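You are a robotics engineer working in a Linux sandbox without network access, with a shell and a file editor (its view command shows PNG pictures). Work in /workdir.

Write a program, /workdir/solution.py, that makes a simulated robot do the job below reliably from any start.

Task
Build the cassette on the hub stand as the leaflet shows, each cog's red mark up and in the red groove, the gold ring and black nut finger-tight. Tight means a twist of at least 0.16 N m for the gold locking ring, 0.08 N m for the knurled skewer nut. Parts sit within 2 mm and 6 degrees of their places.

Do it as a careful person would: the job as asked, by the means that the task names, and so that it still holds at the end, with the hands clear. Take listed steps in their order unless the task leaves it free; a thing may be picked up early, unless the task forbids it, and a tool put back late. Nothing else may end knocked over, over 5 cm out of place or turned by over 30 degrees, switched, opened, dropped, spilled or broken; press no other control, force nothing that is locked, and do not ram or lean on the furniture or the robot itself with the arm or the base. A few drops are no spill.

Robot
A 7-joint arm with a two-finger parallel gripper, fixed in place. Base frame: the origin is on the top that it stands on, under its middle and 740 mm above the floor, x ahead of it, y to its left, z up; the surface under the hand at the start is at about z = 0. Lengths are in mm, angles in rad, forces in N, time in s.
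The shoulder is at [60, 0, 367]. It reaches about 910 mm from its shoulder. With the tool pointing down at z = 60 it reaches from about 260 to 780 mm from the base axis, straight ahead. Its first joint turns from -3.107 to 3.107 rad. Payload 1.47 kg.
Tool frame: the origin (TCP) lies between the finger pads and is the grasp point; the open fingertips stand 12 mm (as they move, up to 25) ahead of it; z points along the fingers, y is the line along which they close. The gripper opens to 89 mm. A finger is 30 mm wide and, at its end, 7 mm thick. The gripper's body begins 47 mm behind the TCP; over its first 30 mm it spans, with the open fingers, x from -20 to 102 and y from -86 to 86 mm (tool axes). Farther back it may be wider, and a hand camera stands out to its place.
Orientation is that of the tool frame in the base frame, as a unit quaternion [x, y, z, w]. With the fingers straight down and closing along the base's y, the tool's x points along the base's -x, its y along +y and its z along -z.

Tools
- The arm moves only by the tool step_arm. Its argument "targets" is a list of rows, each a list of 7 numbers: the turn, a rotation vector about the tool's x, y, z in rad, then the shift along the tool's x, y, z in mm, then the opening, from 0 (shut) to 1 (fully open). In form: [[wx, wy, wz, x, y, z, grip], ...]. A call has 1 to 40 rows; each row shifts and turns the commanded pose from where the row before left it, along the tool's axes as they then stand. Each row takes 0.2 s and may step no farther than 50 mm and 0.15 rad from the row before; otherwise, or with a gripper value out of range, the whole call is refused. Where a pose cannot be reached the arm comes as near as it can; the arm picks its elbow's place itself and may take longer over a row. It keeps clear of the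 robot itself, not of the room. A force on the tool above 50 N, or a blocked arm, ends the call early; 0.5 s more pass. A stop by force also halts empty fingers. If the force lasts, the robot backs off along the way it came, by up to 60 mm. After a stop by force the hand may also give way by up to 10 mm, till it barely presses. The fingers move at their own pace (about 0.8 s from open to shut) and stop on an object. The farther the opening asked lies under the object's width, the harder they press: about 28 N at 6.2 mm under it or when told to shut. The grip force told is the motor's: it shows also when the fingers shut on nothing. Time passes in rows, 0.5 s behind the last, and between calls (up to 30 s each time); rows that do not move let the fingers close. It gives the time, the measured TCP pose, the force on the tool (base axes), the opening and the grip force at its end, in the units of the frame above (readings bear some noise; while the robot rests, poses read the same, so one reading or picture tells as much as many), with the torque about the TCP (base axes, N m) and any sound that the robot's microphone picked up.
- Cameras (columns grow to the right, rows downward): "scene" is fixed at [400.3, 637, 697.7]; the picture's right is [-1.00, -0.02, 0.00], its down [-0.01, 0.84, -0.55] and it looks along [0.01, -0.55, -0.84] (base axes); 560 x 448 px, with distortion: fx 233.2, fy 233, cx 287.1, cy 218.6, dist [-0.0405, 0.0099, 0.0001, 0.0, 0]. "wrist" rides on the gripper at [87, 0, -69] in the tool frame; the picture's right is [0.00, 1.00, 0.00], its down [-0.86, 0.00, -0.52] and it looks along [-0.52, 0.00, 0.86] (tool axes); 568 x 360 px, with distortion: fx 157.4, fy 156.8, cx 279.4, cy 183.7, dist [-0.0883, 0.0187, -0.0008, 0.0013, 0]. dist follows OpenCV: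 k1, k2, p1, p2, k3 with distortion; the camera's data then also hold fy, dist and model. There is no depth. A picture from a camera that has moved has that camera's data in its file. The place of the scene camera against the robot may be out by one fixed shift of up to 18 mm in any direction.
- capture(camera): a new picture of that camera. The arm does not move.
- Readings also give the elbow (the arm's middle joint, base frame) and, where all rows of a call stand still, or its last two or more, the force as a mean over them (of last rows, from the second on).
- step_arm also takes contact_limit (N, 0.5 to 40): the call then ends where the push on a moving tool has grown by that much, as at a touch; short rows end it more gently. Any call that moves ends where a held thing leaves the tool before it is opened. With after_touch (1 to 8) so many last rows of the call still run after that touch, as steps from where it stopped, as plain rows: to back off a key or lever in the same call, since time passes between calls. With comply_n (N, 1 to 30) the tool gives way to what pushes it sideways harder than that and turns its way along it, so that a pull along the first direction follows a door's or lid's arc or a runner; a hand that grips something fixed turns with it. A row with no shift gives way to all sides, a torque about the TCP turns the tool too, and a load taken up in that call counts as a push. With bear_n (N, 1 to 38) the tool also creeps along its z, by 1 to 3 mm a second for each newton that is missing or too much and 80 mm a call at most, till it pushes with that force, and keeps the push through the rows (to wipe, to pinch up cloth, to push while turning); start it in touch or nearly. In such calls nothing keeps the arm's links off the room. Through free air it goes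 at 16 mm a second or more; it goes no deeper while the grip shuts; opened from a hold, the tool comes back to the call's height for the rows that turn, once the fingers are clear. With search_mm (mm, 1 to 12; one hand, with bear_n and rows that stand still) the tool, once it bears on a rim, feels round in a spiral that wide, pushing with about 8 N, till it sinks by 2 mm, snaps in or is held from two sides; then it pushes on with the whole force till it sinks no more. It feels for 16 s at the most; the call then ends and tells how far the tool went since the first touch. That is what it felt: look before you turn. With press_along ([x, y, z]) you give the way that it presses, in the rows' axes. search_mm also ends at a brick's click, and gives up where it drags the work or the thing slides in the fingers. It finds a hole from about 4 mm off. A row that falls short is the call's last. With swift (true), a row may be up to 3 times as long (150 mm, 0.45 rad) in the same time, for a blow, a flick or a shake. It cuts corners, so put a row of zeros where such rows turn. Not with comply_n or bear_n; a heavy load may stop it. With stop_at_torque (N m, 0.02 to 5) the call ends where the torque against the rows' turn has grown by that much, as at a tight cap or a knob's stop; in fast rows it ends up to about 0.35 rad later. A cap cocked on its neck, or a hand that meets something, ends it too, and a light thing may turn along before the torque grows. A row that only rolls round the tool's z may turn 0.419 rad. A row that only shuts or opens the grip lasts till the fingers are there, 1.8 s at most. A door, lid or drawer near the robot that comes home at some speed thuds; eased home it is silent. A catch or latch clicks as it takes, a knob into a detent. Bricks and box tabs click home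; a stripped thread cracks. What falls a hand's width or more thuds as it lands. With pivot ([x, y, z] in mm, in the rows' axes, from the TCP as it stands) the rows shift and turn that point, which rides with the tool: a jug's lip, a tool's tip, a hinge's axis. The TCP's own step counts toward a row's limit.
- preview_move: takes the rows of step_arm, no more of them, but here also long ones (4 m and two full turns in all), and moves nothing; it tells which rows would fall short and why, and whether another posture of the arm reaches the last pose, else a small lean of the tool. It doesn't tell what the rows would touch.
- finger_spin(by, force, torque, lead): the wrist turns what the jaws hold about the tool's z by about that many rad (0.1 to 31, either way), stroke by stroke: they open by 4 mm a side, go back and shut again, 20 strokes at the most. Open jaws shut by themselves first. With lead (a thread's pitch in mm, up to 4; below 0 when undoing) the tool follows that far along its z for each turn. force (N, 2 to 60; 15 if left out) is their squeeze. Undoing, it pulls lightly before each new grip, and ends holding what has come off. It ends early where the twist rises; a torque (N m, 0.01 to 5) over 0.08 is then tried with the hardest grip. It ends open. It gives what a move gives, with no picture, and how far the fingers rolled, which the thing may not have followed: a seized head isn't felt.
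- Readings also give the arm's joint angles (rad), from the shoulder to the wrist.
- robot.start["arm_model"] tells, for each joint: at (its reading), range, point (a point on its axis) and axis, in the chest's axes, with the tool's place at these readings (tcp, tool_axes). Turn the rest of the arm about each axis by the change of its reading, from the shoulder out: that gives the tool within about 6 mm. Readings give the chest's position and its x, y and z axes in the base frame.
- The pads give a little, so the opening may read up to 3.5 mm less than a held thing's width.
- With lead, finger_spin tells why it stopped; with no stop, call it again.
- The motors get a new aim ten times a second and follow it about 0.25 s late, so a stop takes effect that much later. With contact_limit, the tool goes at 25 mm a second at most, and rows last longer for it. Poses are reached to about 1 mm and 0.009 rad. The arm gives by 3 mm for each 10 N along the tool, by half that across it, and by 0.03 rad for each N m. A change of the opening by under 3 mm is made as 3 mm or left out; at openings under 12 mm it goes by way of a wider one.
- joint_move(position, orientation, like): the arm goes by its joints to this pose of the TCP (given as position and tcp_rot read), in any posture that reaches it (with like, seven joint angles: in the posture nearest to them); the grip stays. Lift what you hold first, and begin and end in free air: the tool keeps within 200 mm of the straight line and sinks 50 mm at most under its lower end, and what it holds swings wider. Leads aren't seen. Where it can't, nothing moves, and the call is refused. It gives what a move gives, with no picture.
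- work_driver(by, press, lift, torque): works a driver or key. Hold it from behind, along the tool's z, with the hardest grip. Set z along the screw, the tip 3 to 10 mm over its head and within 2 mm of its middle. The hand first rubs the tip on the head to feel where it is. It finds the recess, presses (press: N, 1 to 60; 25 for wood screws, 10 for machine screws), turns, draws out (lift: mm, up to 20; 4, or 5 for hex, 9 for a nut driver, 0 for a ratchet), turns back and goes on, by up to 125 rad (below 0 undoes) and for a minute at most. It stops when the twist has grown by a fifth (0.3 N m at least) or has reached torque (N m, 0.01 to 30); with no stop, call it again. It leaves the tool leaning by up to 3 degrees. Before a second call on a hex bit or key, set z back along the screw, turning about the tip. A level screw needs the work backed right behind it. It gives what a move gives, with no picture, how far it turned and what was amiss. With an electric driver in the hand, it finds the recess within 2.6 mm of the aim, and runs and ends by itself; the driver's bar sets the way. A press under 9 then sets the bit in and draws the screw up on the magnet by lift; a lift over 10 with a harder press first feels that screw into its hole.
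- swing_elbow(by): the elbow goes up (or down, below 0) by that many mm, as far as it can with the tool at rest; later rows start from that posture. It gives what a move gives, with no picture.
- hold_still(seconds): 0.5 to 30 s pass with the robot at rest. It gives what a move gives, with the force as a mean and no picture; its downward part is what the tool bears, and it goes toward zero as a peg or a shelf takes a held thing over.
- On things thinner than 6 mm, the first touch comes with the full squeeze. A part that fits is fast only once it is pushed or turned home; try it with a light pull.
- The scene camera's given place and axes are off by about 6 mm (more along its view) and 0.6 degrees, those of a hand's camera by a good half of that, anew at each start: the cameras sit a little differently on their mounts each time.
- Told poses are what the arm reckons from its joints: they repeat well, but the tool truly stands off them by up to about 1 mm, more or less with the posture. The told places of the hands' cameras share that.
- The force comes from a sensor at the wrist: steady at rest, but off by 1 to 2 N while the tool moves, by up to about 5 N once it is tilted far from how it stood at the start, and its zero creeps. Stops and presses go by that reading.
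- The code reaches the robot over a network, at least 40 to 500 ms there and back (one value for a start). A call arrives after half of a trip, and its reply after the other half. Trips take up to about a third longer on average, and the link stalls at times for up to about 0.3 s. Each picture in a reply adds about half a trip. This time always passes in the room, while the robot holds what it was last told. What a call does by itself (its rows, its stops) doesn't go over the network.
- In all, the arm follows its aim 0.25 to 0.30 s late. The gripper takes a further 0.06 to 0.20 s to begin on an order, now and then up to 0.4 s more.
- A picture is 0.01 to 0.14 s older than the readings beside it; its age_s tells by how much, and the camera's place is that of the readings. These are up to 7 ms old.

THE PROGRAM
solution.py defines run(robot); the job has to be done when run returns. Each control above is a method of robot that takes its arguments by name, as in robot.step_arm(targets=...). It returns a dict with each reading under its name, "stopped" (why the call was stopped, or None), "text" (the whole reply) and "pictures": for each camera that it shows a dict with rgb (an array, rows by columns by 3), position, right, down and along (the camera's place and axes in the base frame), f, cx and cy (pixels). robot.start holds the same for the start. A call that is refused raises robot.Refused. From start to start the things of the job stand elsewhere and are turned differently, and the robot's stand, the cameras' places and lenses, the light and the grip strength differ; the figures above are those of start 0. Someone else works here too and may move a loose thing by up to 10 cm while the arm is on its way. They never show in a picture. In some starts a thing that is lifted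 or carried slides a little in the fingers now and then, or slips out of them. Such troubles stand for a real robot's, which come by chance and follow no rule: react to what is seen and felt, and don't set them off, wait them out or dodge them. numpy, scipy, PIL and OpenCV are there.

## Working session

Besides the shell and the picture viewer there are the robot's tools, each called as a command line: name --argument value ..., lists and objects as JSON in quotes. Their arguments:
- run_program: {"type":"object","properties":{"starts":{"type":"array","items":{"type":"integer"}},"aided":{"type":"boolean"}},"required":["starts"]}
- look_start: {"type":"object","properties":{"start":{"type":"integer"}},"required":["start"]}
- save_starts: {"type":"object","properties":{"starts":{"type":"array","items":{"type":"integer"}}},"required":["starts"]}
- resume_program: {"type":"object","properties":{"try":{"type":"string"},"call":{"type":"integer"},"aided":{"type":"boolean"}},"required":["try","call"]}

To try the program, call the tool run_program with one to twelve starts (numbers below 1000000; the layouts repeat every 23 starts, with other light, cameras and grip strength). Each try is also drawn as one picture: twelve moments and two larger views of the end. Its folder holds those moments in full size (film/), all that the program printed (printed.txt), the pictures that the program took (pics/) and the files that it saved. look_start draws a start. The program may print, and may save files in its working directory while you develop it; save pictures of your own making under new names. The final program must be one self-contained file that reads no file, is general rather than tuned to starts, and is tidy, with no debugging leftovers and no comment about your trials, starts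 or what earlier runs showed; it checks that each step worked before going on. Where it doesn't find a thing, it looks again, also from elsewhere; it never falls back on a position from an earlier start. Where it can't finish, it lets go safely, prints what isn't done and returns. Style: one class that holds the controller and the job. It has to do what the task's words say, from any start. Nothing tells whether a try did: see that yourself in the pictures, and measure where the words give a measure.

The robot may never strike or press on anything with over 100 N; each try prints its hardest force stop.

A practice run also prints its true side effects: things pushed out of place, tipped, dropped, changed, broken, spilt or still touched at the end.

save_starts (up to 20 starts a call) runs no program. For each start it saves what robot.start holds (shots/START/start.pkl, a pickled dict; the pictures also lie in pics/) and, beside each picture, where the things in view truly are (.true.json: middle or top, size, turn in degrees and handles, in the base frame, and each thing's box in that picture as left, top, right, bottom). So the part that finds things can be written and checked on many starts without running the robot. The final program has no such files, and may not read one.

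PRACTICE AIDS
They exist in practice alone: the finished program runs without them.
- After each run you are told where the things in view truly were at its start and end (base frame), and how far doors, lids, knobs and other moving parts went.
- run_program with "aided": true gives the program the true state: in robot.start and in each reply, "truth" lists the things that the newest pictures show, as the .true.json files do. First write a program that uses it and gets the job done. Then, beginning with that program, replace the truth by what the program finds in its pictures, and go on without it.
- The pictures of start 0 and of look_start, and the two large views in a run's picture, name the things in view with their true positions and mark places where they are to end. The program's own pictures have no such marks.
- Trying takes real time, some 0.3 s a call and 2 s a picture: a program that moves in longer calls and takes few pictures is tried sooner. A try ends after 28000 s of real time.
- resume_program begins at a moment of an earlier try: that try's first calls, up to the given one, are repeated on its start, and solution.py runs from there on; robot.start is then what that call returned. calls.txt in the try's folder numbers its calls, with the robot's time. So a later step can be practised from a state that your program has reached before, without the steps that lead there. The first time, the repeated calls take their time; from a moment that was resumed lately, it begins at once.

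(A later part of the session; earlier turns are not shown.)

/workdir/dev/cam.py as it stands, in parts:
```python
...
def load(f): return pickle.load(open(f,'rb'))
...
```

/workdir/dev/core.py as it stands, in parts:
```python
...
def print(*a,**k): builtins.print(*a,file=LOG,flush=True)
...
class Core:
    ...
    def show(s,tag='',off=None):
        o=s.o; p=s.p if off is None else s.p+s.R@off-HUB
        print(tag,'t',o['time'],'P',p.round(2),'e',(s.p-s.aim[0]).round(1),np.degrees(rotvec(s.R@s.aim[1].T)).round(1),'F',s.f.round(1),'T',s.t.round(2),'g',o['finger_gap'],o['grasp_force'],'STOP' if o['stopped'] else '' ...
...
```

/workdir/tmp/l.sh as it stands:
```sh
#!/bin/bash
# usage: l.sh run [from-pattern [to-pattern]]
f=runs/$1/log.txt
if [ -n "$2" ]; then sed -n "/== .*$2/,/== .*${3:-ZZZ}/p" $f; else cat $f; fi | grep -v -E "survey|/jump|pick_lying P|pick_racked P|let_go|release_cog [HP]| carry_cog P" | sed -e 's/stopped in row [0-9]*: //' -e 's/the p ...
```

```bash
cd /workdir && tmp/l.sh 023_start36 "the nut"; echo; tmp/l.sh 023_start40 "the nut"; echo;  tmp/l.sh 023_start44 "14-tooth" | cut -c1-150
```

```text
== the nut
290 541s find_nut P(130.6 89.4 259.8) e(0.6 -0.6 -0.2) F(-0.4 -0.3 0.5)  g 88.3 
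292 544s find_nut P(-129.2 90.6 260.4) e(0.8 0.6 0.4) F(-0.3 -0.3 0.4)  g 88.3 
295 549s find_nut P(106.2 213.4 87.1) e(0.2 -0.6 0.1) F(-0.6 -0.5 0.5)  g 88.3 
NUT (104.8 221.9 22.0) 10.984667182226383 ['(104.7 221.0 22.0)']
297 551s fit_nut P(104.9 221.9 64.3) e(0.1 0.0 0.3) F(-0.3 -0.4 0.9)  g 34.0 
298 552s fit_nut/feel P(105.2 222.1 53.6)  F(-0.0 -0.5 0.6)  g 34.0 STOP
299 553s fit_nut/grip P(106.4 222.3 55.4) e(1.2 0.2 1.8) F(0.1 -0.3 2.8)  g 11.9 
TROUBLE the fingers did not get the nut
300 555s build P(105.1 221.5 53.7) e(-0.0 -0.6 0.1) F(-0.6 -0.8 2.1)  g 30.0 
301 559s build P(0.3 32.3 259.7) e(0.3 2.3 -0.3) F(-0.5 -0.3 0.7)  g 30.0 
303 564s build/grip P(0.9 60.4 259.7) e(0.9 0.4 -0.3) F(-0.4 -0.5 0.5)  g 88.8 
   at knurled skewer nut (105.6 222.1 22.0) 95 0
   at hub stand (0.1 191.5 101.0) 0 0
   at cassette board (0.1 121.1 14.0) 0 0
   at rusty bearing (-205.3 325.7 24.0) 180 0
   at knurled skewer nut (105.6 222.1 22.0) 95 0
   at hub stand (0.1 191.5 101.0) 0 0
   at cassette board (0.1 121.1 14.0) 0 0
   at rusty bearing (-205.3 325.7 24.0) 180 0

== the nut
267 574s find_nut P(129.5 90.1 259.4) e(-0.5 0.1 -0.6) F(-0.0 -0.6 0.0)  g 88.3 
269 578s find_nut P(-129.6 90.1 260.1) e(0.4 0.1 0.1) F(0.3 -0.5 0.0)  g 88.3 
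272 585s find_nut P(104.1 198.2 87.5) e(0.1 0.2 0.5) F(0.4 -0.5 -0.2)  g 88.3 
NUT (102.3 206.8 22.0) 0.34274073464045235 ['(102.3 207.4 22.0)']
274 587s fit_nut P(102.3 207.1 64.8) e(0.0 0.3 0.8) F(0.1 -0.5 0.3)  g 34.3 
275 588s fit_nut/feel P(102.8 207.0 58.3)  F(-0.2 -0.7 1.0)  g 34.3 STOP
276 590s fit_nut/grip P(102.7 206.9 58.3) e(-0.1 -0.1 0.0) F(0.0 -0.7 0.4)  g 12.5 
TROUBLE the fingers did not get the nut
277 592s build P(102.1 206.7 58.4) e(-0.6 -0.3 0.1) F(0.1 -0.7 0.3)  g 30.5 
278 596s build P(0.0 29.7 259.8) e(0.0 -0.3 -0.2) F(0.3 -0.4 -0.2)  g 30.5 
280 600s build/grip P(0.5 60.3 260.5) e(0.5 0.3 0.5) F(0.2 -0.6 -0.0)  g 88.8 
   at knurled skewer nut (102.3 207.4 22.0) -36 0
   at hub stand (-0.0 192.8 101.0) 0 0
   at cassette board (-0.7 122.4 14.0) 0 0
   at rusty bearing (-205.5 328.4 24.0) 180 0
   at knurled skewer nut (102.3 207.4 22.0) -36 0
   at hub stand (-0.0 192.8 101.0) 0 0
   at cassette board (-0.7 122.4 14.0) 0 0
   at rusty bearing (-205.5 328.4 24.0) 180 0

== the 14-tooth cog
188 412s pl/feel P(200.0 79.9 37.8) e(-0.0 -0.1 -1.2) F(-0.1 0.2 0.0)  g 73.2 
189 414s pl/grip P(200.0 79.9 38.0) e(-0.0 -0.1 -1.0) F(-0.1 0.3 0.2)  g 60.5 
190 418s carry H(-0.7 -0.3 166.5) e(-0.7 -0.3 -2.5) F(-0.3 0.4 -0.6)  g 60.5 
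191 419s carry H(0.6 -0.1 170.0) e(0.5 -0.1 1.0) F(-0.1 0.2 -0.2)  g 60.5 
   TRUE fourteen (0.3 0.2 170.0) yaw -0.1 tilt 0 [169.0, 171.0] mine (0.6 -0.1 170.0)
193 422s tl/feel H(0.1 -0.4 158.7) e(0.1 -0.4 1.7) F(-0.4 -0.0 0.6)  g 60.5 
194 423s fit_lying_cog/grip H(-0.0 -0.3 157.6) e(-0.1 -0.3 0.6) F(-0.2 0.2 0.3)  g 69.1 
195 424s fit_lying_cog H(0.5 -0.2 171.8) e(0.4 -0.1 0.8) F(0.0 0.0 -0.1)  g 69.1 
196 425s stack_height H(0.3 -0.5 178.5) e(0.3 -0.5 1.5) F(-0.2 0.3 0.1)  g 40.0 
197 426s stack_height H(0.4 0.7 176.5) e(0.5 0.6 -0.5) F(-0.1 0.3 0.1)  g 40.0 
198 430s stack_height/feel H(0.0 -0.0 166.1) e(0.2 -0.1 4.1) F(-0.2 0.3 1.3)  g 40.0 STOP
199 431s stack_height H(-1.0 0.3 222.7) e(-1.0 0.3 -0.3) F(0.0 0.0 0.0)  g 40.0 
== the 12-tooth cog
201 435s pl/feel P(-200.7 80.0 42.6) e(-0.7 -0.0 -0.9) F(-0.2 0.3 0.4)  g 65.1 
202 437s pl/grip P(-199.8 80.5 42.6) e(0.2 0.5 -0.9) F(-0.2 0.3 0.5)  g 52.4 
203 441s carry H(-0.1 -0.2 171.7) e(-0.3 -0.3 -0.3) F(-0.1 0.5 -0.3)  g 52.4 
   TRUE twelve (-1.1 0.1 170.0) yaw -0.1 tilt 0 [167.0, 173.0] mine (-0.1 -0.2 171.7)
205 444s tl/feel H(-0.0 -0.3 163.0) e(-0.1 -0.4 3.0) F(0.4 -0.2 0.6)  g 52.4 STOP
206 446s fit_lying_cog/grip H(-0.4 0.5 163.0) e(-0.4 0.9 0.0) F(0.4 -0.4 0.2)  g 59.9 
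207 447s fit_lying_cog H(-0.7 0.5 176.7) e(-0.7 0.8 -0.3) F(-0.5 0.4 -0.2)  g 59.9 
208 448s stack_height H(-0.5 0.7 180.0) e(-0.1 0.7 -0.4) F(-0.2 0.4 0.2)  g 40.0 
209 452s stack_height/feel H(-0.8 0.9 169.2) e(-0.4 0.9 3.8) F(-0.2 0.3 0.7)  g 40.5 STOP
210 453s stack_height H(-0.7 -0.5 221.1) e(-0.3 -0.4 -0.3) F(-0.4 0.2 0.0)  g 40.0 
== the gold ring
213 458s pl/feel P(-95.0 70.2 45.8) e(0.0 0.2 -0.7) F(-0.5 0.2 -0.5)  g 52.1 
214 460s pl/grip P(-94.6 70.2 46.0) e(0.4 0.2 -0.5) F(-0.2 0.2 0.2)  g 39.2 
215 463s carry H(-0.6 1.7 180.5) e(-0.6 1.7 -0.5) F(-0.2 0.2 -0.1)  g 39.2 
216 464s carry H(-0.1 -0.7 181.6) e(-0.1 -0.6 0.6) F(0.1 0.2 -0.2)  g 39.2 
   TRUE gold locking ring (-0.3 -0.6 179.0) yaw -1.1 tilt 0 [174.0, 184.0] mine (-0.1 -0.7 181.6)
218 467s fit_lockring/feel H(0.2 -0.4 173.1) e(0.2 -0.3 8.1) F(0.1 0.3 0.5)  g 39.2 STOP
   TRUE gold locking ring (-0.3 -0.6 170.0) yaw -1.1 tilt 0 [165.0, 175.0] mine (0.2 -0.4 173.1)
220 469s screw H(0.2 -1.0 173.3) e(-0.3 -0.2 0.2) F(-0.1 0.6 -0.2) T0.01 q7 -1.2 g 48.9 
221 473s screw H(0.4 -0.1 172.7) e(-0.5 0.0 0.2) F(-1.3 1.4 0.5) T0.02 q7 2.6 g 39.2 
222 477s screw H(0.6 -0.9 172.4) e(-0.3 -0.5 -0.1) F(-0.4 0.2 0.1) T0.01 q7 -2.5 g 49.1 
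223 481s screw H(0.5 0.1 171.4) e(-0.4 0.2 -0.2) F(-2.8 2.3 2.8) T0.05 q7 2.5 g 39.2 
224 485s screw H(0.8 -1.1 171.2) e(-0.1 -0.7 -0.4) F(-0.2 -0.2 0.1) T0.01 q7 -2.5 g 48.9 
225 489s screw H(0.9 0.3 170.2) e(0.1 0.4 -0.6) F(-2.9 2.6 3.0) T0.05 q7 2.5 g 39.2 
226 493s screw H(1.3 -0.4 170.1) e(0.3 0.0 -0.7) F(-0.0 0.3 -0.1) T0.01 q7 -2.5 g 49.1 
227 494s screw H(0.4 -0.3 170.0) e(0.0 -0.3 -1.3) F(-0.0 0.9 0.8) T0.02 q7 -2.5 g 49.1 
228 495s screw H(0.5 -0.2 171.2) e(0.1 -0.2 -0.1) F(-0.1 0.3 0.4) T0.01 q7 -2.5 g 49.1 
229 499s screw H(0.3 -0.1 170.3) e(-0.0 -0.4 -0.2) F(-0.3 0.8 0.2) T0.01 q7 2.5 g 39.2 
230 503s screw H(-0.0 -0.6 170.0) e(-0.5 -0.5 -0.5) F(-0.3 0.5 0.2) T0.01 q7 -2.5 g 48.9 
231 504s screw H(-0.1 -0.3 171.2) e(-0.5 -0.2 -0.1) F(-0.1 0.6 0.0) T0.01 q7 -2.5 g 48.9 
232 508s screw H(-0.2 -0.2 169.9) e(-0.5 -0.5 -0.6) F(0.3 -1.7 2.4) T0.02 q7 2.5 g 39.2 
233 512s screw H(0.8 0.4 170.2) e(0.3 0.5 -0.3) F(-0.3 0.8 -0.1) T0.01 q7 -2.5 g 49.1 
234 513s screw H(0.6 0.1 170.0) e(0.1 0.3 -1.3) F(-0.3 0.6 0.1) T0.01 q7 -2.5 g 49.1 
235 514s screw H(-0.1 -0.0 171.8) e(-0.3 0.0 0.5) F(-0.2 0.4 -0.2) T0.01 q7 -2.5 g 49.1 
236 518s screw H(-0.2 -0.6 170.7) e(-0.5 -0.8 0.2) F(-0.5 0.2 0.4) T0.04 q7 2.5 g 39.2 
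237 522s screw H(-0.2 0.1 170.2) e(-0.4 0.1 -0.3) F(-0.0 0.3 0.1) T0.01 q7 -2.5 g 48.9 
238 523s screw H(-0.3 -0.6 171.3) e(-0.6 -0.6 0.0) F(-0.1 0.3 0.0) T0.01 q7 -2.5 g 48.9 
239 527s screw H(-0.0 -0.4 170.4) e(-0.3 -0.7 -0.1) F(-1.1 -0.0 2.8) T0.06 q7 2.5 g 39.2 
240 531s screw H(0.4 -0.4 170.1) e(0.1 -0.5 -0.4) F(-0.3 0.4 0.2) T0.02 q7 -2.5 g 49.1 
241 532s screw H(-0.0 -0.7 171.0) e(-0.3 -0.8 -0.3) F(-0.5 0.2 0.1) T0.01 q7 -2.5 g 49.1 
242 536s screw H(-0.5 -0.3 170.5) e(-0.1 -0.5 0.0) F(0.1 1.6 0.9) T-0.04 q7 0.9 g 38.9 STOP the torque grew by the amount asked; =M
243 537s screw H(-0.4 -0.3 170.5) e(0.0 0.0 0.0) F(-0.1 0.6 0.4) T0.06 q7 1.0 g 38.9 
244 538s screw H(-0.4 -0.3 170.5) e(0.0 0.0 0.0) F(-0.1 -0.0 0.2) T0.06 q7 1.0 g 38.9 
245 539s screw H(-0.4 -0.2 170.5) e(0.0 0.0 0.0) F(-0.2 0.4 0.5) T0.07 q7 1.1 g 38.9 
246 540s screw H(-0.3 -0.0 170.4) e(0.0 0.2 -0.1) F(-0.4 0.8 0.5) T0.06 q7 1.1 g 38.9 
247 541s screw H(-0.4 -0.1 170.4) e(-0.0 0.1 -0.1) F(-0.3 0.4 0.4) T0.06 q7 1.2 g 38.9 
248 542s screw H(-0.4 -0.1 170.4) e(-0.0 0.1 -0.1) F(-0.2 0.0 0.4) T0.07 q7 1.3 g 38.9 
249 544s screw H(-0.3 -0.0 170.4) e(-0.0 0.1 -0.1) F(-0.3 0.5 0.2) T0.07 q7 1.3 g 38.9 
250 545s screw H(-0.3 -0.0 170.4) e(-0.0 0.1 -0.1) F(-0.4 0.8 0.1) T0.09 q7 1.4 g 38.9 
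251 548s screw H(0.2 -0.8 170.8) e(-0.0 -0.2 0.3) F(-0.6 0.4 0.2) T0.01 q7 -2.5 g 49.1 
252 550s screw H(-0.1 -0.7 170.4) e(-0.1 0.2 0.8) F(-0.3 0.5 0.5) T-0.06 q7 -1.7 g 39.2 STOP the torque grew by the amount asked; =M
253 551s screw H(-0.0 -0.6 170.4) e(0.1 0.1 0.0) F(-0.6 -0.1 0.3) T0.10 q7 -1.6 g 39.2 
254 552s screw H(-0.1 -0.7 170.4) e(0.0 0.0 0.0) F(-0.6 0.7 0.3) T0.06 q7 -1.6 g 39.2 
255 554s screw H(-0.1 -0.7 170.4) e(0.0 0.0 0.0) F(-0.6 0.4 0.3) T0.10 q7 -1.5 g 39.2 
256 555s screw H(-0.1 -0.7 170.4) e(0.0 0.0 0.0) F(-0.4 0.2 0.3) T0.12 q7 -1.4 g 39.2 
257 556s screw H(-0.2 -0.7 170.3) e(0.0 0.0 -0.1) F(-0.4 0.3 0.4) T0.11 q7 -1.4 g 39.2 
258 557s screw H(-0.2 -0.7 170.3) e(0.0 0.0 -0.1) F(-0.8 0.5 0.3) T0.13 q7 -1.3 g 39.2 
259 558s screw H(-0.2 -0.7 170.3) e(0.0 0.0 -0.1) F(-0.5 0.4 0.2) T0.11 q7 -1.3 g 39.2 
260 559s screw H(-0.2 -0.7 170.3) e(0.0 0.0 -0.1) F(-0.3 0.3 0.2) T0.13 q7 -1.2 g 39.2 
261 561s screw H(-0.0 -0.4 170.4) e(-0.3 -0.0 0.0) F(-0.2 0.4 0.3) T0.01 q7 -2.7 g 49.1 
262 562s screw H(0.9 -0.1 171.1) e(0.5 -0.0 -0.2) F(-0.2 0.3 0.2) T0.01 q7 -2.7 g 49.1 
263 564s screw H(1.2 -0.5 171.1) e(0.8 -0.4 0.7) F(-0.7 0.8 0.4) T-0.13 q7 -2.5 g 39.2 STOP the torque grew by the amount asked; =M
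264 565s screw H(1.2 -0.5 171.0) e(0.0 0.0 -0.1) F(-0.2 0.1 0.1) T0.10 q7 -2.5 g 39.2 
265 566s screw H(1.2 -0.5 171.0) e(0.0 0.0 -0.1) F(-0.7 0.4 0.7) T0.22 q7 -2.4 g 39.2 
266 567s screw H(1.2 -0.6 171.0) e(0.0 0.0 -0.1) F(-0.8 0.5 0.4) T0.17 q7 -2.4 g 39.2 
267 568s screw H(1.1 -0.7 171.0) e(-0.1 -0.1 -0.1) F(-0.3 -0.3 0.3) T0.18 q7 -2.3 g 39.2 
268 569s screw H(1.1 -0.7 171.0) e(0.0 -0.1 -0.1) F(-0.4 -0.3 0.6) T0.18 q7 -2.3 g 38.9 
269 570s screw H(1.1 -0.8 171.0) e(0.0 -0.1 -0.1) F(-0.5 0.2 0.3) T0.24 q7 -2.2 g 38.9 
270 571s screw H(1.1 -0.9 171.0) e(-0.0 -0.2 -0.1) F(-0.9 -0.2 0.6) T0.27 q7 -2.2 g 38.9 
271 572s screw H(1.0 -0.9 171.0) e(-0.0 -0.2 -0.1) F(-0.6 -0.1 0.2) T0.31 q7 -2.1 g 38.9 
272 574s screw H(1.3 0.1 171.5) e(0.0 0.5 0.4) F(-0.4 0.5 0.1) T0.01 q7 -2.7 g 48.9 
273 576s screw H(1.4 -0.3 171.3) e(0.1 0.2 1.1) F(0.2 0.5 0.3) T-0.23 q7 -2.7 g 39.2 STOP the torque grew by the amount asked; =M
   TRUE gold locking ring (-0.3 -0.6 163.0) yaw 114.9 tilt 0 [158.0, 168.0] mine (1.4 -0.3 171.3)
   TRUE cog spacer (-0.3 -0.6 156.0) yaw -2.1 tilt 0 [154.0, 157.0] mine (1.0 -1.0 222.3)
   TRUE fourteen (-0.3 -0.6 158.0) yaw -1.1 tilt 0 [157.0, 159.0] mine (1.0 -1.0 222.3)
   TRUE twelve (-0.3 -0.6 161.0) yaw -1.1 tilt 0 [159.0, 164.0] mine (1.0 -1.0 222.3)
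   TRUE gold locking ring (-0.3 -0.6 163.0) yaw 114.9 tilt 0 [158.0, 168.0] mine (1.0 -1.0 222.3)
== the nut
279 585s find_nut P(130.2 89.8 259.5) e(0.2 -0.2 -0.5) F(0.0 0.6 0.4)  g 88.3 
281 587s find_nut P(-130.2 90.0 259.8) e(-0.2 -0.0 -0.2) F(-0.5 0.4 -0.1)  g 88.3 
284 592s find_nut P(115.6 120.2 86.8) e(-0.4 0.2 -0.2) F(-0.4 0.7 0.2)  g 88.3 
NUT (113.6 119.8 22.0) 0.6778639464446714 ['(113.8 119.3 22.0)']
286 594s fit_nut P(113.6 120.0 63.7) e(0.0 0.2 -0.3) F(-0.5 0.5 0.2)  g 34.0 
287 596s fit_nut/feel P(114.1 119.7 42.0) e(0.6 -0.1 -0.0) F(-0.0 0.8 0.3)  g 34.0 
288 598s fit_nut/grip P(113.9 119.7 41.8) e(0.3 -0.1 -0.2) F(-0.2 0.6 0.2)  g 19.2 
289 600s fit_nut P(113.6 119.8 255.2) e(-0.0 -0.0 0.2) F(-0.4 0.6 0.2)  g 19.2 
291 603s fit_nut H(0.2 0.0 195.2) e(0.2 -0.0 -0.8) F(-0.5 0.4 0.0)  g 19.2 
292 606s fit_nut/feel H(-0.2 -0.3 180.3)  F(-1.0 0.4 0.1)  g 19.2 STOP
   TRUE knurled skewer nut (-0.3 -0.6 190.0) yaw -82.1 tilt 0 [180.0, 200.0] mine (-0.2 -0.3 180.3)
294 609s screw H(0.4 -0.2 180.7) e(0.2 0.5 0.4) F(-0.2 0.4 0.3) T0.01 q7 -1.3 g 29.2 
295 610s screw H(0.4 -0.0 179.4) e(0.3 0.3 0.2) F(-0.4 0.6 0.3) T0.01 q7 -1.3 g 29.2 
296 614s screw H(-0.3 -0.5 178.7) e(-0.6 -0.6 0.2) F(-2.7 -3.2 2.9) T0.02 q7 2.7 g 19.2 
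297 619s screw H(0.7 0.4 178.1) e(0.5 0.4 -0.4) F(-0.1 0.6 0.3) T0.01 q7 -2.6 g 29.2 
298 624s screw H(0.3 0.1 177.5) e(0.1 -0.2 -0.2) F(-1.3 -0.1 3.2) T0.03 q7 2.6 g 19.2 
299 628s screw H(0.6 -0.1 176.3) e(0.4 -0.1 -1.4) F(-0.6 0.4 0.3) T0.01 q7 -2.6 g 29.2 
300 629s screw H(0.8 -0.0 176.5) e(0.5 -0.0 -1.2) F(-0.4 0.3 0.3) T0.01 q7 -2.6 g 29.2 
301 633s screw H(0.5 0.3 175.8) e(0.2 0.1 -1.0) F(-1.0 -0.3 2.6) T0.02 q7 2.6 g 19.2 
302 638s screw H(0.3 0.2 175.0) e(0.1 0.3 -1.8) F(-0.0 0.3 0.3) T0.01 q7 -2.6 g 29.2 
303 638s screw H(0.2 0.1 175.3) e(-0.0 0.1 -1.5) F(-0.5 0.5 0.3) T0.01 q7 -2.6 g 29.2 
304 639s screw H(0.3 -0.1 176.8) e(0.1 -0.1 -0.0) F(-0.6 0.4 0.4) T0.01 q7 -2.6 g 29.2 
305 645s screw H(0.0 -0.1 176.2) e(-0.2 -0.3 0.2) F(-1.2 0.3 3.1) T0.03 q7 2.6 g 19.2 
306 649s screw H(0.3 0.1 175.3) e(-0.0 0.3 -0.7) F(-0.3 0.4 0.2) T0.01 q7 -2.6 g 29.2 
307 654s screw H(0.3 -0.1 174.3) e(-0.0 -0.2 -0.8) F(-0.4 0.5 0.9) T0.02 q7 2.6 g 19.2 
308 658s screw H(1.2 0.3 174.3) e(0.9 0.4 -0.8) F(-0.3 0.5 0.4) T0.01 q7 -2.6 g 29.2 
309 658s screw H(1.0 0.3 174.2) e(0.7 0.3 -0.9) F(-0.2 0.6 0.4) T0.01 q7 -2.6 g 29.2 
310 664s screw H(0.6 0.1 173.4) e(0.3 -0.1 -0.8) F(-0.8 -0.0 3.3) T0.03 q7 2.6 g 19.2 
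311 668s screw H(0.6 -0.6 172.1) e(0.4 -0.6 -2.1) F(-0.3 0.8 0.5) T0.01 q7 -2.6 g 29.2 
312 668s screw H(0.6 -0.5 172.4) e(0.3 -0.4 -1.8) F(-0.4 0.7 0.4) T0.01 q7 -2.6 g 29.2 
313 669s screw H(0.2 1.0 174.9) e(-0.1 1.1 0.7) F(-0.3 0.5 0.2) T0.01 q7 -2.6 g 29.2 
314 674s screw H(-0.2 -0.1 174.0) e(-0.4 -0.2 0.6) F(-1.8 -2.5 3.7) T0.03 q7 2.6 g 19.2 
315 678s screw H(-0.1 1.2 172.5) e(-0.4 1.3 -0.9) F(-0.6 0.6 0.1) T0.02 q7 -2.6 g 29.2 
316 680s screw H(0.2 1.1 174.0) e(-0.2 1.2 -0.2) F(-0.2 0.3 0.2) T0.01 q7 -2.6 g 29.2 
317 682s screw H(-0.3 0.7 173.8) e(-0.3 1.0 0.5) F(-1.2 2.0 0.5) T-0.05 q7 -1.7 g 19.2 STOP the torque grew by the amount asked; =M
318 683s screw H(-0.3 0.7 173.7) e(0.1 -0.1 -0.1) F(-1.1 2.9 0.3) T0.06 q7 -1.6 g 19.2 
319 684s screw H(-0.3 0.8 173.7) e(0.2 -0.0 -0.1) F(-1.8 2.6 0.4) T0.11 q7 -1.6 g 19.2 
320 685s screw H(-0.2 0.7 173.7) e(0.3 -0.1 -0.1) F(-1.6 2.8 0.4) T0.10 q7 -1.5 g 19.2 
321 686s screw H(-0.2 0.3 173.7) e(0.3 -0.5 -0.1) F(-1.9 3.1 0.9) T0.12 q7 -1.4 g 19.2 
322 687s screw H(-0.1 0.4 173.7) e(0.2 -0.3 -0.1) F(-0.5 1.3 0.2) T0.14 q7 -1.4 g 19.2 
323 688s screw H(-0.1 0.4 173.8) e(0.3 -0.4 0.0) F(0.0 0.6 0.2) T0.12 q7 -1.3 g 19.2 
324 689s screw H(-0.1 0.4 173.8) e(0.4 -0.3 0.0) F(0.3 1.0 0.3) T0.14 q7 -1.3 g 19.2 
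325 690s screw H(-0.0 0.3 173.8) e(0.5 -0.5 0.0) F(0.1 0.2 0.2) T0.15 q7 -1.2 g 19.2 
326 693s screw H(0.3 0.1 174.2) e(0.4 -0.8 0.4) F(-0.3 0.8 0.5) T0.01 q7 -2.7 g 29.2 
327 694s screw H(0.5 -0.3 173.4) e(0.6 -1.3 0.5) F(-0.4 0.2 0.2) T-0.09 q7 -2.7 g 19.2 STOP the torque grew by the amount asked; =M
328 695s screw H(0.5 -0.4 173.4) e(-0.1 -0.1 0.0) F(-0.3 -0.1 0.4) T0.11 q7 -2.6 g 19.2 
329 696s screw H(0.5 -0.3 173.4) e(-0.1 -0.1 0.0) F(-0.7 0.1 0.4) T0.10 q7 -2.6 g 19.2 
330 697s screw H(0.6 -0.3 173.4) e(-0.1 -0.1 0.0) F(-0.2 0.1 0.0) T0.11 q7 -2.5 g 19.2 
331 698s screw H(0.5 -0.5 173.3) e(0.0 0.0 -0.1) F(-0.6 0.1 0.6) T0.13 q7 -2.5 g 19.2 
332 700s screw H(0.5 -0.5 173.3) e(0.1 -0.1 -0.1) F(-0.3 -0.1 0.3) T0.17 q7 -2.4 g 19.2 
333 701s screw H(0.5 -0.5 173.3) e(0.1 -0.1 -0.1) F(-0.4 -0.0 0.4) T0.22 q7 -2.3 g 19.2 
334 702s screw H(0.5 -0.5 173.3) e(0.0 -0.1 -0.1) F(0.0 0.0 0.2) T0.21 q7 -2.3 g 19.2 
335 703s screw H(0.5 -0.6 173.3) e(0.0 -0.1 -0.1) F(0.3 0.3 0.0) T0.22 q7 -2.2 g 19.2 
336 704s screw H(0.5 -0.5 173.5) e(0.0 -0.1 0.1) F(-0.3 0.5 0.0) T0.01 q7 -2.8 g 29.2 
337 705s screw H(0.4 0.5 174.4) e(-0.0 0.5 0.2) F(-0.2 0.5 0.0) T0.01 q7 -2.8 g 29.2 
338 707s screw H(0.3 -0.3 174.6) e(-0.1 -0.2 1.3) F(-0.8 -0.1 0.3) T-0.01 q7 -2.7 g 19.2 STOP the torque grew by the amount asked; =M
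339 708s screw H(0.3 -0.2 174.6) e(0.0 0.0 0.0) F(-0.6 -0.1 0.4) T0.01 q7 -2.7 g 19.2 
340 709s screw H(0.3 -0.3 174.6) e(0.0 0.0 0.0) F(-0.7 -0.2 0.2) T0.11 q7 -2.6 g 19.2 
341 710s screw H(0.2 -0.3 174.6) e(-0.1 -0.1 0.0) F(-0.5 0.2 0.5) T0.15 q7 -2.6 g 19.2 
342 711s screw H(0.4 -0.3 174.5) e(0.0 0.0 -0.1) F(-0.3 0.6 0.1) T0.14 q7 -2.5 g 19.2 
343 712s screw H(0.3 -0.3 174.5) e(-0.1 0.1 -0.1) F(-0.4 0.3 0.0) T0.17 q7 -2.4 g 19.2 
344 714s screw H(0.4 -0.4 174.5) e(0.1 0.1 -0.1) F(-0.2 0.3 0.0) T0.20 q7 -2.4 g 19.2 
345 715s screw H(0.4 -0.4 174.5) e(0.1 0.1 -0.1) F(-0.3 0.5 -0.1) T0.21 q7 -2.3 g 19.2 
346 716s screw H(0.4 -0.5 174.5) e(0.1 0.1 -0.1) F(-0.1 0.5 0.0) T0.23 q7 -2.3 g 19.2 
347 717s screw H(0.5 -0.2 174.6) e(0.1 0.2 0.0) F(-0.4 0.5 0.0) T0.01 q7 -2.8 g 29.2 
348 719s screw H(0.2 -0.3 174.2) e(-0.1 -0.0 0.5) F(-0.6 0.7 -0.1) T0.00 q7 -2.7 g 19.2 STOP the torque grew by the amount asked; =M
349 720s screw H(0.2 -0.4 174.2) e(0.1 0.1 0.0) F(-0.4 1.0 0.1) T0.09 q7 -2.7 g 19.2 
350 721s screw H(0.2 -0.3 174.2) e(0.0 0.2 0.0) F(-0.2 0.4 0.3) T0.10 q7 -2.6 g 19.2 
351 722s screw H(0.2 -0.3 174.2) e(0.0 0.2 0.0) F(-0.3 0.8 0.2) T0.05 q7 -2.5 g 19.2 
352 723s screw H(0.1 -0.3 174.2) e(-0.0 0.1 0.0) F(-0.5 0.7 0.4) T0.12 q7 -2.5 g 19.2 
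353 724s screw H(0.1 -0.4 174.2) e(0.0 0.2 0.0) F(-0.2 1.0 -0.1) T0.14 q7 -2.4 g 19.2 
354 726s screw H(0.1 -0.4 174.2) e(0.0 0.2 0.0) F(0.0 0.6 0.1) T0.12 q7 -2.4 g 19.2 
355 727s screw H(0.2 -0.3 174.1) e(-0.0 0.1 -0.1) F(-0.3 0.5 0.1) T0.23 q7 -2.3 g 19.2 
356 728s screw H(0.2 -0.4 174.1) e(-0.0 0.1 -0.1) F(-0.4 0.7 0.3) T0.24 q7 -2.3 g 19.2 
357 729s screw H(0.6 -0.2 174.4) e(0.3 0.0 0.2) F(-0.3 0.5 -0.1) T0.01 q7 -2.8 g 29.2 
358 731s screw H(0.4 -0.3 174.3) e(0.1 0.0 1.0) F(-0.5 0.5 -0.3) T-0.08 q7 -2.7 g 19.2 STOP the torque grew by the amount asked; =M
359 732s screw H(0.4 -0.3 174.2) e(0.0 0.0 -0.1) F(-0.1 0.2 0.0) T0.13 q7 -2.7 g 19.2 
360 733s screw H(0.4 -0.3 174.2) e(0.1 -0.1 -0.1) F(-0.4 0.5 -0.1) T0.13 q7 -2.6 g 19.2 
361 734s screw H(0.4 -0.3 174.2) e(0.1 -0.1 -0.1) F(-0.3 0.3 0.4) T0.12 q7 -2.6 g 19.2 
362 735s screw H(0.5 -0.3 174.1) e(0.0 0.0 -0.2) F(-0.5 0.2 0.0) T0.11 q7 -2.5 g 19.2 
363 736s screw H(0.4 -0.3 174.1) e(0.1 0.1 -0.2) F(-1.1 -0.1 0.0) T0.12 q7 -2.4 g 19.2 
364 737s screw H(0.5 -0.4 174.1) e(0.1 0.0 -0.2) F(-0.4 0.5 0.2) T0.17 q7 -2.4 g 19.2 
365 738s screw H(0.4 -0.4 174.1) e(0.1 0.0 -0.2) F(-0.7 0.3 0.4) T0.22 q7 -2.3 g 19.2 
366 740s screw H(0.4 -0.5 174.1) e(0.1 -0.1 -0.2) F(-0.2 0.0 0.1) T0.23 q7 -2.3 g 19.2 
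367 741s screw H(0.6 -0.0 174.5) e(0.3 0.2 0.2) F(-0.2 0.5 0.0) T0.01 q7 -2.8 g 29.2 
368 743s screw H(0.6 -0.3 174.2) e(0.2 -0.0 0.8) F(-0.4 0.7 -0.2) T-0.04 q7 -2.7 g 19.2 STOP the torque grew by the amount asked; =M
369 744s screw H(0.6 -0.4 174.3) e(0.0 0.0 0.1) F(-0.2 0.8 0.0) T0.08 q7 -2.7 g 19.2 
370 745s screw H(0.6 -0.4 174.2) e(0.1 -0.1 0.0) F(0.2 0.5 0.0) T0.12 q7 -2.6 g 19.2 
371 746s screw H(0.6 -0.4 174.2) e(0.1 0.1 0.0) F(-0.1 0.5 -0.1) T0.09 q7 -2.5 g 19.2 
372 747s screw H(0.5 -0.4 174.2) e(-0.1 -0.1 0.0) F(-0.1 0.5 0.2) T0.12 q7 -2.5 g 19.2 
373 748s screw H(0.6 -0.4 174.2) e(0.0 0.0 0.0) F(-0.0 0.4 0.0) T0.07 q7 -2.4 g 19.2 
374 749s screw H(0.6 -0.5 174.1) e(0.0 0.0 -0.1) F(-0.1 0.6 -0.1) T0.08 q7 -2.4 g 19.2 
375 750s screw H(0.6 -0.5 174.1) e(0.1 -0.1 -0.1) F(-0.2 0.3 0.1) T0.20 q7 -2.3 g 19.2 
376 752s screw H(0.5 -0.5 174.1) e(-0.1 -0.1 -0.1) F(-0.3 0.4 0.1) T0.22 q7 -2.3 g 19.2 
377 753s screw H(0.9 -0.3 174.5) e(0.2 -0.2 0.3) F(-0.3 0.4 0.0) T0.01 q7 -2.8 g 29.2 
378 755s screw H(0.8 -0.4 174.3) e(0.1 -0.1 1.0) F(-0.4 0.3 0.0) T-0.03 q7 -2.7 g 19.2 STOP the torque grew by the amount asked; =M
379 756s screw H(0.8 -0.3 174.3) e(0.1 0.1 0.0) F(-0.2 0.7 0.3) T0.08 q7 -2.6 g 19.2 
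380 757s screw H(0.8 -0.4 174.3) e(0.1 0.1 0.0) F(-0.4 0.7 0.1) T0.08 q7 -2.6 g 19.2 
381 758s screw H(0.8 -0.4 174.3) e(0.1 0.1 0.0) F(-0.1 0.5 0.1) T0.12 q7 -2.5 g 19.2 
382 759s screw H(0.8 -0.5 174.3) e(0.0 0.0 0.0) F(0.0 0.4 0.2) T0.11 q7 -2.5 g 19.2 
383 760s screw H(0.8 -0.4 174.3) e(-0.1 -0.1 0.0) F(-0.3 0.4 0.1) T0.14 q7 -2.4 g 19.2 
384 761s screw H(0.8 -0.4 174.3) e(-0.1 -0.1 0.0) F(-0.4 0.0 0.3) T0.18 q7 -2.4 g 19.2 
385 762s screw H(0.7 -0.5 174.3) e(-0.1 -0.0 0.0) F(-0.1 0.6 0.4) T0.22 q7 -2.3 g 19.2 
386 764s screw H(0.6 -0.5 174.3) e(-0.2 0.0 0.0) F(-0.2 0.4 0.3) T0.23 q7 -2.2 g 19.2 
387 765s screw H(0.8 0.1 174.7) e(-0.1 0.3 0.4) F(-0.2 0.4 -0.1) T0.01 q7 -2.8 g 29.2 
388 767s screw H(0.9 -0.3 174.6) e(-0.0 -0.0 1.2) F(-0.1 0.7 0.1) T-0.05 q7 -2.7 g 19.2 STOP the torque grew by the amount asked; =M
389 768s screw H(0.9 -0.4 174.6) e(0.0 0.0 0.0) F(-0.2 0.2 0.2) T0.14 q7 -2.7 g 19.2 
390 769s screw H(0.9 -0.4 174.6) e(0.0 0.0 0.0) F(-0.3 -0.1 0.2) T0.15 q7 -2.6 g 19.2 
391 770s screw H(1.0 -0.3 174.6) e(0.0 0.0 0.0) F(-0.4 0.0 0.2) T0.14 q7 -2.5 g 19.2 
392 771s screw H(0.9 -0.4 174.6) e(-0.1 -0.1 0.0) F(-0.1 0.2 0.2) T0.15 q7 -2.5 g 19.2 
393 772s screw H(0.9 -0.5 174.6) e(-0.1 -0.1 0.0) F(-0.3 0.1 0.1) T0.16 q7 -2.4 g 19.2 
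394 773s screw H(0.9 -0.5 174.5) e(-0.1 -0.0 -0.1) F(-0.5 0.4 0.2) T0.16 q7 -2.4 g 19.2 
395 774s screw H(0.8 -0.5 174.5) e(-0.1 -0.2 -0.1) F(-0.6 0.2 0.2) T0.21 q7 -2.3 g 19.2 
396 776s screw H(0.8 -0.6 174.5) e(-0.1 -0.2 -0.1) F(-0.3 0.3 0.0) T0.23 q7 -2.3 g 19.2 
397 777s screw H(0.8 0.2 174.8) e(-0.2 0.4 0.2) F(-0.2 0.3 0.2) T0.02 q7 -2.8 g 29.2 
398 779s screw H(0.6 -0.2 174.4) e(-0.4 0.0 0.7) F(-0.8 0.5 0.1) T-0.04 q7 -2.7 g 19.2 STOP the torque grew by the amount asked; =M
399 780s screw H(0.6 -0.3 174.3) e(0.0 0.0 -0.1) F(-0.4 0.7 0.1) T0.09 q7 -2.6 g 19.2 
400 781s screw H(0.5 -0.3 174.3) e(0.0 0.0 -0.1) F(-0.2 0.3 0.2) T0.05 q7 -2.6 g 19.2 
401 782s screw H(0.6 -0.3 174.3) e(0.1 -0.1 -0.1) F(-0.3 -0.0 0.0) T0.07 q7 -2.5 g 19.2 
402 783s screw H(0.6 -0.4 174.3) e(0.0 0.0 -0.1) F(0.0 0.6 0.2) T0.12 q7 -2.5 g 19.2 
403 784s screw H(0.6 -0.5 174.3) e(0.1 0.1 -0.1) F(0.2 0.9 -0.1) T0.11 q7 -2.4 g 19.2 
404 786s screw H(0.6 -0.5 174.2) e(0.0 0.0 -0.2) F(-0.5 0.2 0.1) T0.16 q7 -2.4 g 19.2 
405 787s screw H(0.5 -0.5 174.2) e(-0.1 0.1 -0.2) F(-0.1 0.5 0.3) T0.21 q7 -2.3 g 19.2 
406 788s screw H(0.6 -0.4 174.2) e(0.0 0.0 -0.2) F(-0.6 0.5 0.4) T0.15 q7 -2.3 g 19.2 
TROUBLE it does not get tight
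407 790s build H(0.6 -0.5 174.1) e(0.0 0.0 -0.3) F(-0.3 0.4 0.2)  g 30.5 
408 792s build P(0.7 30.1 260.3) e(0.7 0.1 0.3) F(-0.2 0.3 0.1)  g 30.5 
410 799s build/grip P(-0.0 60.1 259.7) e(-0.0 0.1 -0.3) F(-0.2 0.5 -0.1)  g 88.3 
   at hub stand (-0.3 191.3 101.0) 0 0
   at cassette board (-0.2 121.7 14.0) 0 0
   at rusty bearing (-204.8 326.5 24.0) 180 0
   at hub stand (-0.3 191.3 101.0) 0 0
   at cassette board (-0.2 121.7 14.0) 0 0
   at rusty bearing (-204.8 326.5 24.0) 180 0
```

View /workdir/start0/pics/000_scene.png

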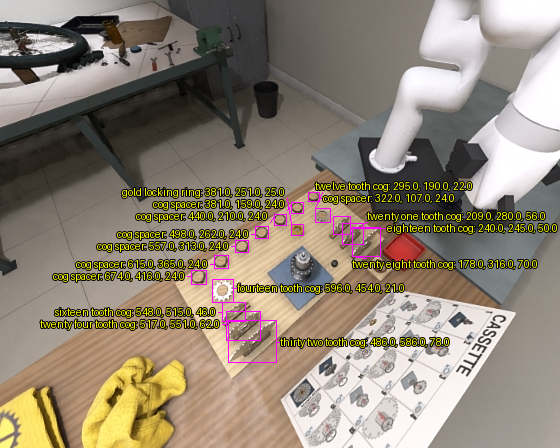

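```bash
cd /workdir && cat tmp/nutfit.py | head -30; cat tmp/nuts.py | head -30; python3 - <<'E'
import pickle,glob
for f in sorted(glob.glob('runs/023_start39/p*.pkl')):
    d=pickle.load(open(f,'rb')); print(f[-8:],d['camera'],d['tag'],d['by'],d['p'].round(0),end=' | ')
E
```

```text
exec(open('dev/main.py').read())
import pickle,glob,sys
np.set_printoptions(suppress=True,linewidth=200)
def pics(run): return [pickle.load(open(f,'rb')) for f in sorted(glob.glob(f'{run}/p[0-9]*.pkl'))]
def true(p,name): return [(np.array(t['centre'])-vec(*p['fit'][6:8],0))@rot(Z,p['fit'][8]) for t in p['truth'] or [] if name in t['name']]
def measure(view,middle):
    red=channel(view,0); rays=spokes(48)
    tries=middle+grid(16,1)
    middle=tries[(sample(red,view,tries+rays*16)-sample(red,view,tries+rays*7.5)).mean(1).argmax(),0]
    reach=np.arange(5,19,.1)
    for _ in range(3):
        prof=sample(red,view,middle+rays[:,None]*reach[:,None])
        edge=gaussian_filter1d(prof,6,axis=1,order=1,mode='nearest')
        r=reach[edge.argmax(1)]
        odd=(r[:24]-r[24:])/2
        d=least_squares(lambda d:rays[:24,:2]@d-odd,[0,0],loss='soft_l1',f_scale=.2).x
        middle=middle+at_height(d,0)
    return middle,np.percentile(r,[10,50,90]).round(1)
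if __name__=='__main__':
  for run in sys.argv[1:]:
    P=[p for p in pics(run) if p['tag']=='the nut']
    T=[c for p in P[:3] for c in true(p,'nut')] or [vec(-108,231,22)]
    v=make_view(P[2]['raw'],P[2]['fit']); m,r=measure(v,T[0]+[3,2,0]); print(run,((m-T[0])@P[2]['R']).round(2),r)
__name__='x'
exec(open('tmp/coarse.py').read())
ims=[]
for st in range(23):
    o=pickle.load(open(f'shots/{st}/start.pkl','rb'))
    cam='scene'
    v=view(o['pictures'][cam],np.zeros(9)); v.wrist=False; b=locate(v)
    v=view(o['pictures'][cam],np.r_[np.zeros(6),b[1],b[2],np.radians(b[3])]); v.wrist=False
    im,ok,P=plan(v,vec(0,120,22),400,2); im=np.ascontiguousarray(im[::-1][70:330]).astype(np.uint8)
    cv2.putText(im,str(st),(5,15),0,.5,(0,255,255),1); ims.append(im)
ims.append(ims[0]*0)
cv2.imwrite('tmp/m.png',np.vstack([np.hstack(ims[i:i+4]) for i in range(0,24,4)])[...,::-1])
p003.pkl wrist finding the kit survey [ -0. 110. 240.] | p005.pkl wrist finding the kit survey [  0. 190. 228.] | p007.pkl wrist finding the kit survey [  0. 190. 228.] | p009.pkl wrist finding the kit survey [  1.  21. 110.] | p011.pkl wrist finding the kit survey [  0.  40. 109.] | p017.pkl wrist spacer 1 carry [ -1. 192. 192.] | p025.pkl wrist spacer 1 let_go [  2. 192. 240.] | p032.pkl wrist the 32-tooth cog carry_cog [  5. 142. 212.] | p044.pkl wrist spacer 2 carry [ -1. 192. 192.] | p052.pkl wrist spacer 2 let_go [  2. 192. 240.] | p058.pkl wrist the 28-tooth cog carry_cog [ -1. 142. 213.] | p069.pkl wrist spacer 3 carry [ -1. 192. 193.] | p077.pkl wrist spacer 3 let_go [  1. 193. 240.] | p084.pkl wrist the 24-tooth cog carry_cog [  5. 142. 213.] | p096.pkl wrist spacer 4 carry [ -2. 193. 192.] | p104.pkl wrist spacer 4 let_go [  0. 192. 240.] | p111.pkl wrist the 21-tooth cog carry_cog [  1. 142. 211.]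 | p122.pkl wrist spacer 5 carry [ -1. 192. 193.] | p130.pkl wrist spacer 5 let_go [  2. 191. 240.] | p137.pkl wrist the 18-tooth cog carry_cog [ -1. 143. 212.] | p148.pkl wrist spacer 6 carry [  2. 192. 192.] | p156.pkl wrist spacer 6 let_go [ -0. 192. 240.] | p162.pkl wrist the 16-tooth cog carry_cog [  5. 143. 212.] | p174.pkl wrist spacer 7 carry [  2. 191. 197.] | p182.pkl wrist spacer 7 let_go [  0. 191. 240.] | p192.pkl scene the 14-tooth cog run [  0.  60. 260.] | p193.pkl wrist the 14-tooth cog run [  0.  60. 260.] | p199.pkl wrist the 12-tooth cog carry [  0. 192. 192.] | p212.pkl wrist the gold ring carry [  1. 192. 200.] | p214.pkl wrist the gold ring screw [  1. 192. 191.] | p240.pkl wrist the gold ring screw [  1. 191. 186.] | p243.pkl wrist the gold ring let_go [  0. 192. 241.] | p246.pkl wrist the nut find_nut [130.  90. 260.] | p248.pkl wrist the nut find_nut [-130.   90.  260.] | p251.pkl wrist the nut find_nut [ 54. -44.  75.] | p255.pkl wrist the nut find_nut [232. 241.  86.] | p259.pkl wrist the nut find_nut [-190.  242.   87.] | 
```

```bash
cd /workdir && cat > tmp/show.py <<'E'
import pickle,sys,cv2,numpy as np
# usage: show.py scale cols run/pNNN ...
s=float(sys.argv[1]); c=int(sys.argv[2])
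ims=[]
for f in sys.argv[3:]:
    im=pickle.load(open(f'runs/{f}.pkl','rb'))['raw']['rgb']; im=cv2.resize(im,(int(568*s),int(360*s)),interpolation=cv2.INTER_CUBIC); ims.append(im)
while len(ims)%c: ims.append(ims[0]*0)
cv2.imwrite('tmp/m.png',np.vstack([np.hstack(ims[i:i+c]) for i in range(0,len(ims),c)])[...,::-1])
E
python3 tmp/show.py 1.5 2 023_start39/p003 023_start39/p193 023_start39/p251 023_start39/p199
```

```text
(no output)
```

View /workdir/tmp/m.png

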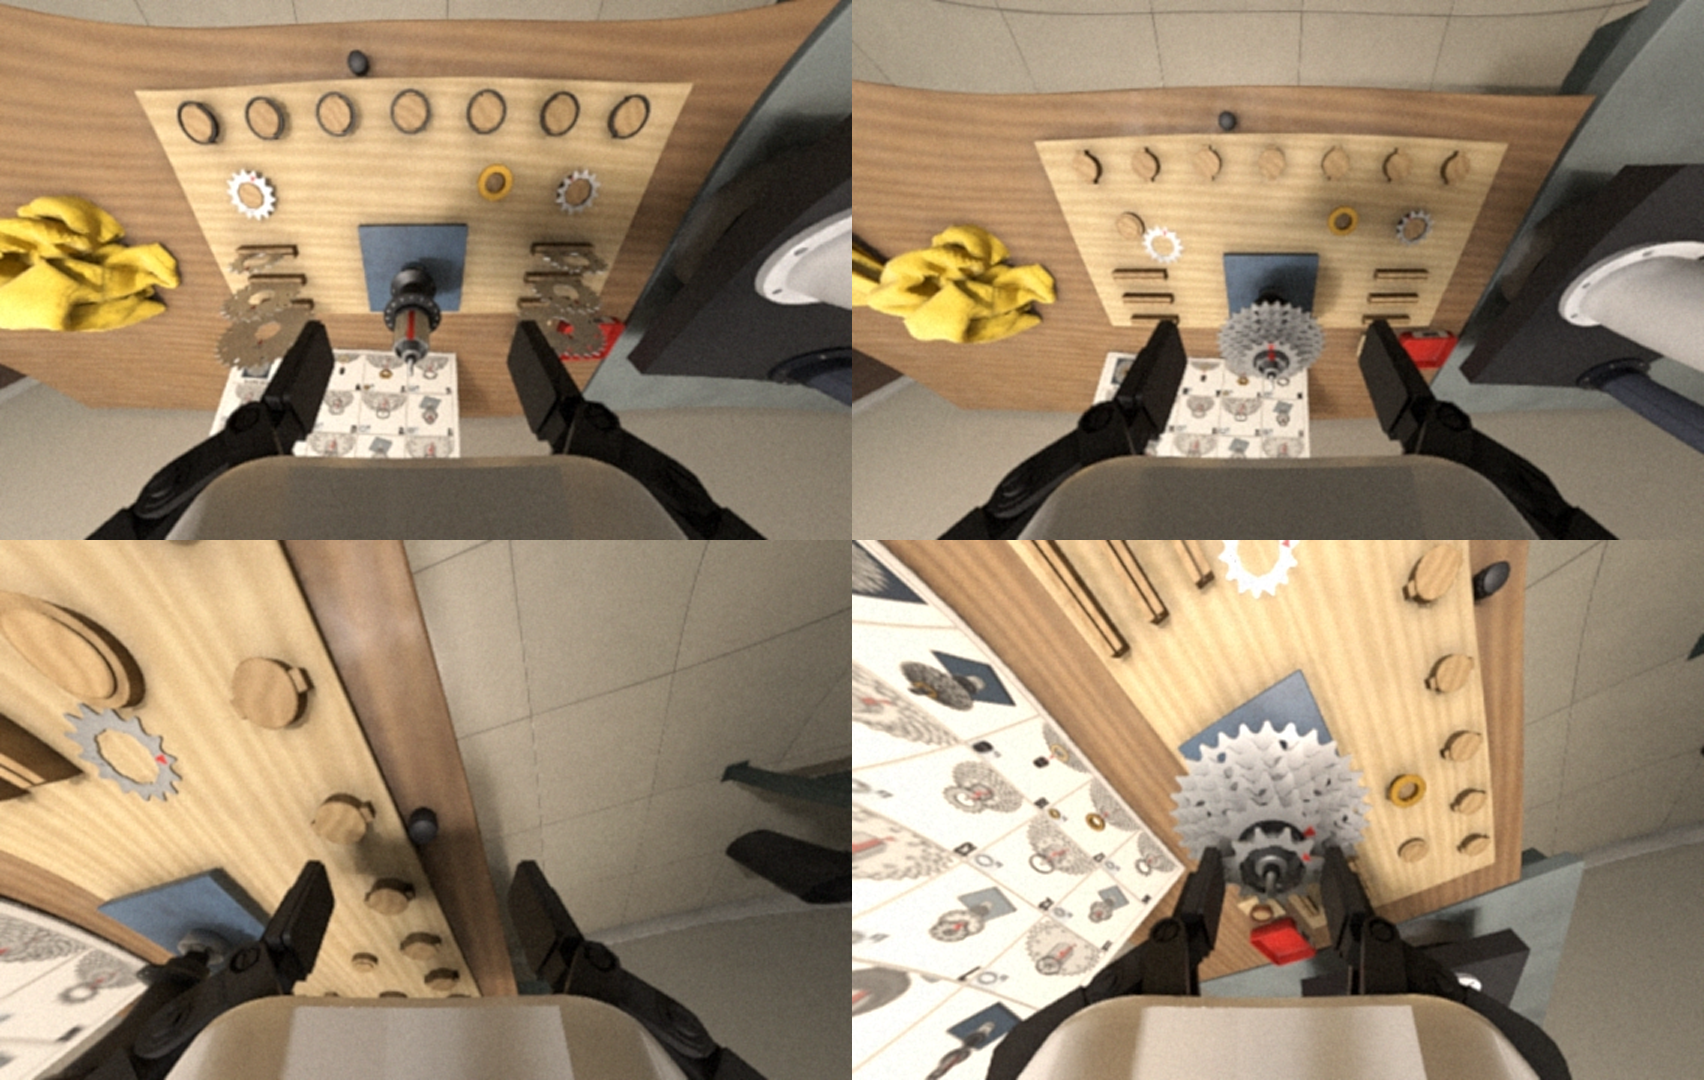

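```bash
cd /workdir && sed -n 24,36p runs/023_start44/calls.txt | cut -c1-120; sed -n '/== the 32/,/== spacer 2/p' runs/023_start44/log.txt | cut -c1-160
```

```text
24 43.9 s step_arm
25 44.0 s capture
26 47.6 s step_arm
27 49.3 s step_arm
28 52.2 s step_arm
29 53.5 s step_arm
30 60.8 s step_arm
31 61.7 s joint_move
32 61.9 s capture
33 63.3 s step_arm
34 65.5 s step_arm
35 86.6 s step_arm
36 87.7 s step_arm
== the 32-tooth cog
26 48s pick_racked P(196.8 252.4 179.4) e(0.4 0.4 1.5) F(-0.2 0.1 -0.2)  g 20.0 
27 49s pick_racked P(195.4 252.1 176.8) e(-0.9 0.1 -1.1) F(-0.1 0.1 0.0)  g 20.0 
28 52s pick_racked/feel P(196.2 251.4 125.9) e(-0.1 -0.6 -1.7) F(-0.1 -0.2 -0.3)  g 20.0 
29 54s pick_racked/grip P(196.2 251.4 126.1) e(-0.1 -0.6 -1.5) F(-0.0 -0.1 -0.0)  g 1.6 
30 61s carry_cog H(-0.8 0.2 220.5) e(-0.7 0.2 -1.6) F(-0.7 -1.5 -3.4)  g 1.6 
31 62s carry_cog/jump H(0.2 -0.0 212.2)  F(-0.7 -1.4 -3.3)  g 1.6 
   TRUE thirty two (0.3 0.2 212.0) yaw -0.1 tilt 1 [210.0, 214.0] mine (0.2 -0.0 212.2)
33 63s thread_cog H(0.5 -0.1 168.2) e(0.5 -0.1 0.2) F(-1.0 -1.5 -3.4)  g 1.6 
34 66s thread_cog/feel H(0.1 -0.4 162.8) e(0.1 -0.4 3.8) F(-1.0 -1.2 -3.3)  g 1.6 STOP
35 87s thread_cog/search H(0.5 -0.7 130.3)  F(-0.1 -1.3 -0.3)  g 1.6  the tool went since the first touch: [-0.8, -1.5, -0.6]
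36 88s release_cog/feel H(0.4 -0.7 130.3) e(0.0 0.0 3.1) F(-0.7 -1.5 -0.9)  g 1.6 STOP
37 90s release_cog H(-0.9 -0.9 134.1) e(-1.3 -0.2 -0.2) F(-0.7 -1.6 -1.9)  g 8.1 
38 92s release_cog P(-1.2 29.5 239.6) e(-1.2 -0.5 -0.4) F(-0.8 -1.4 -1.8)  g 8.1 
39 96s release_cog/jump P(-0.1 10.4 130.6)  F(0.0 0.0 -0.1)  g 8.1 
== spacer 2
```

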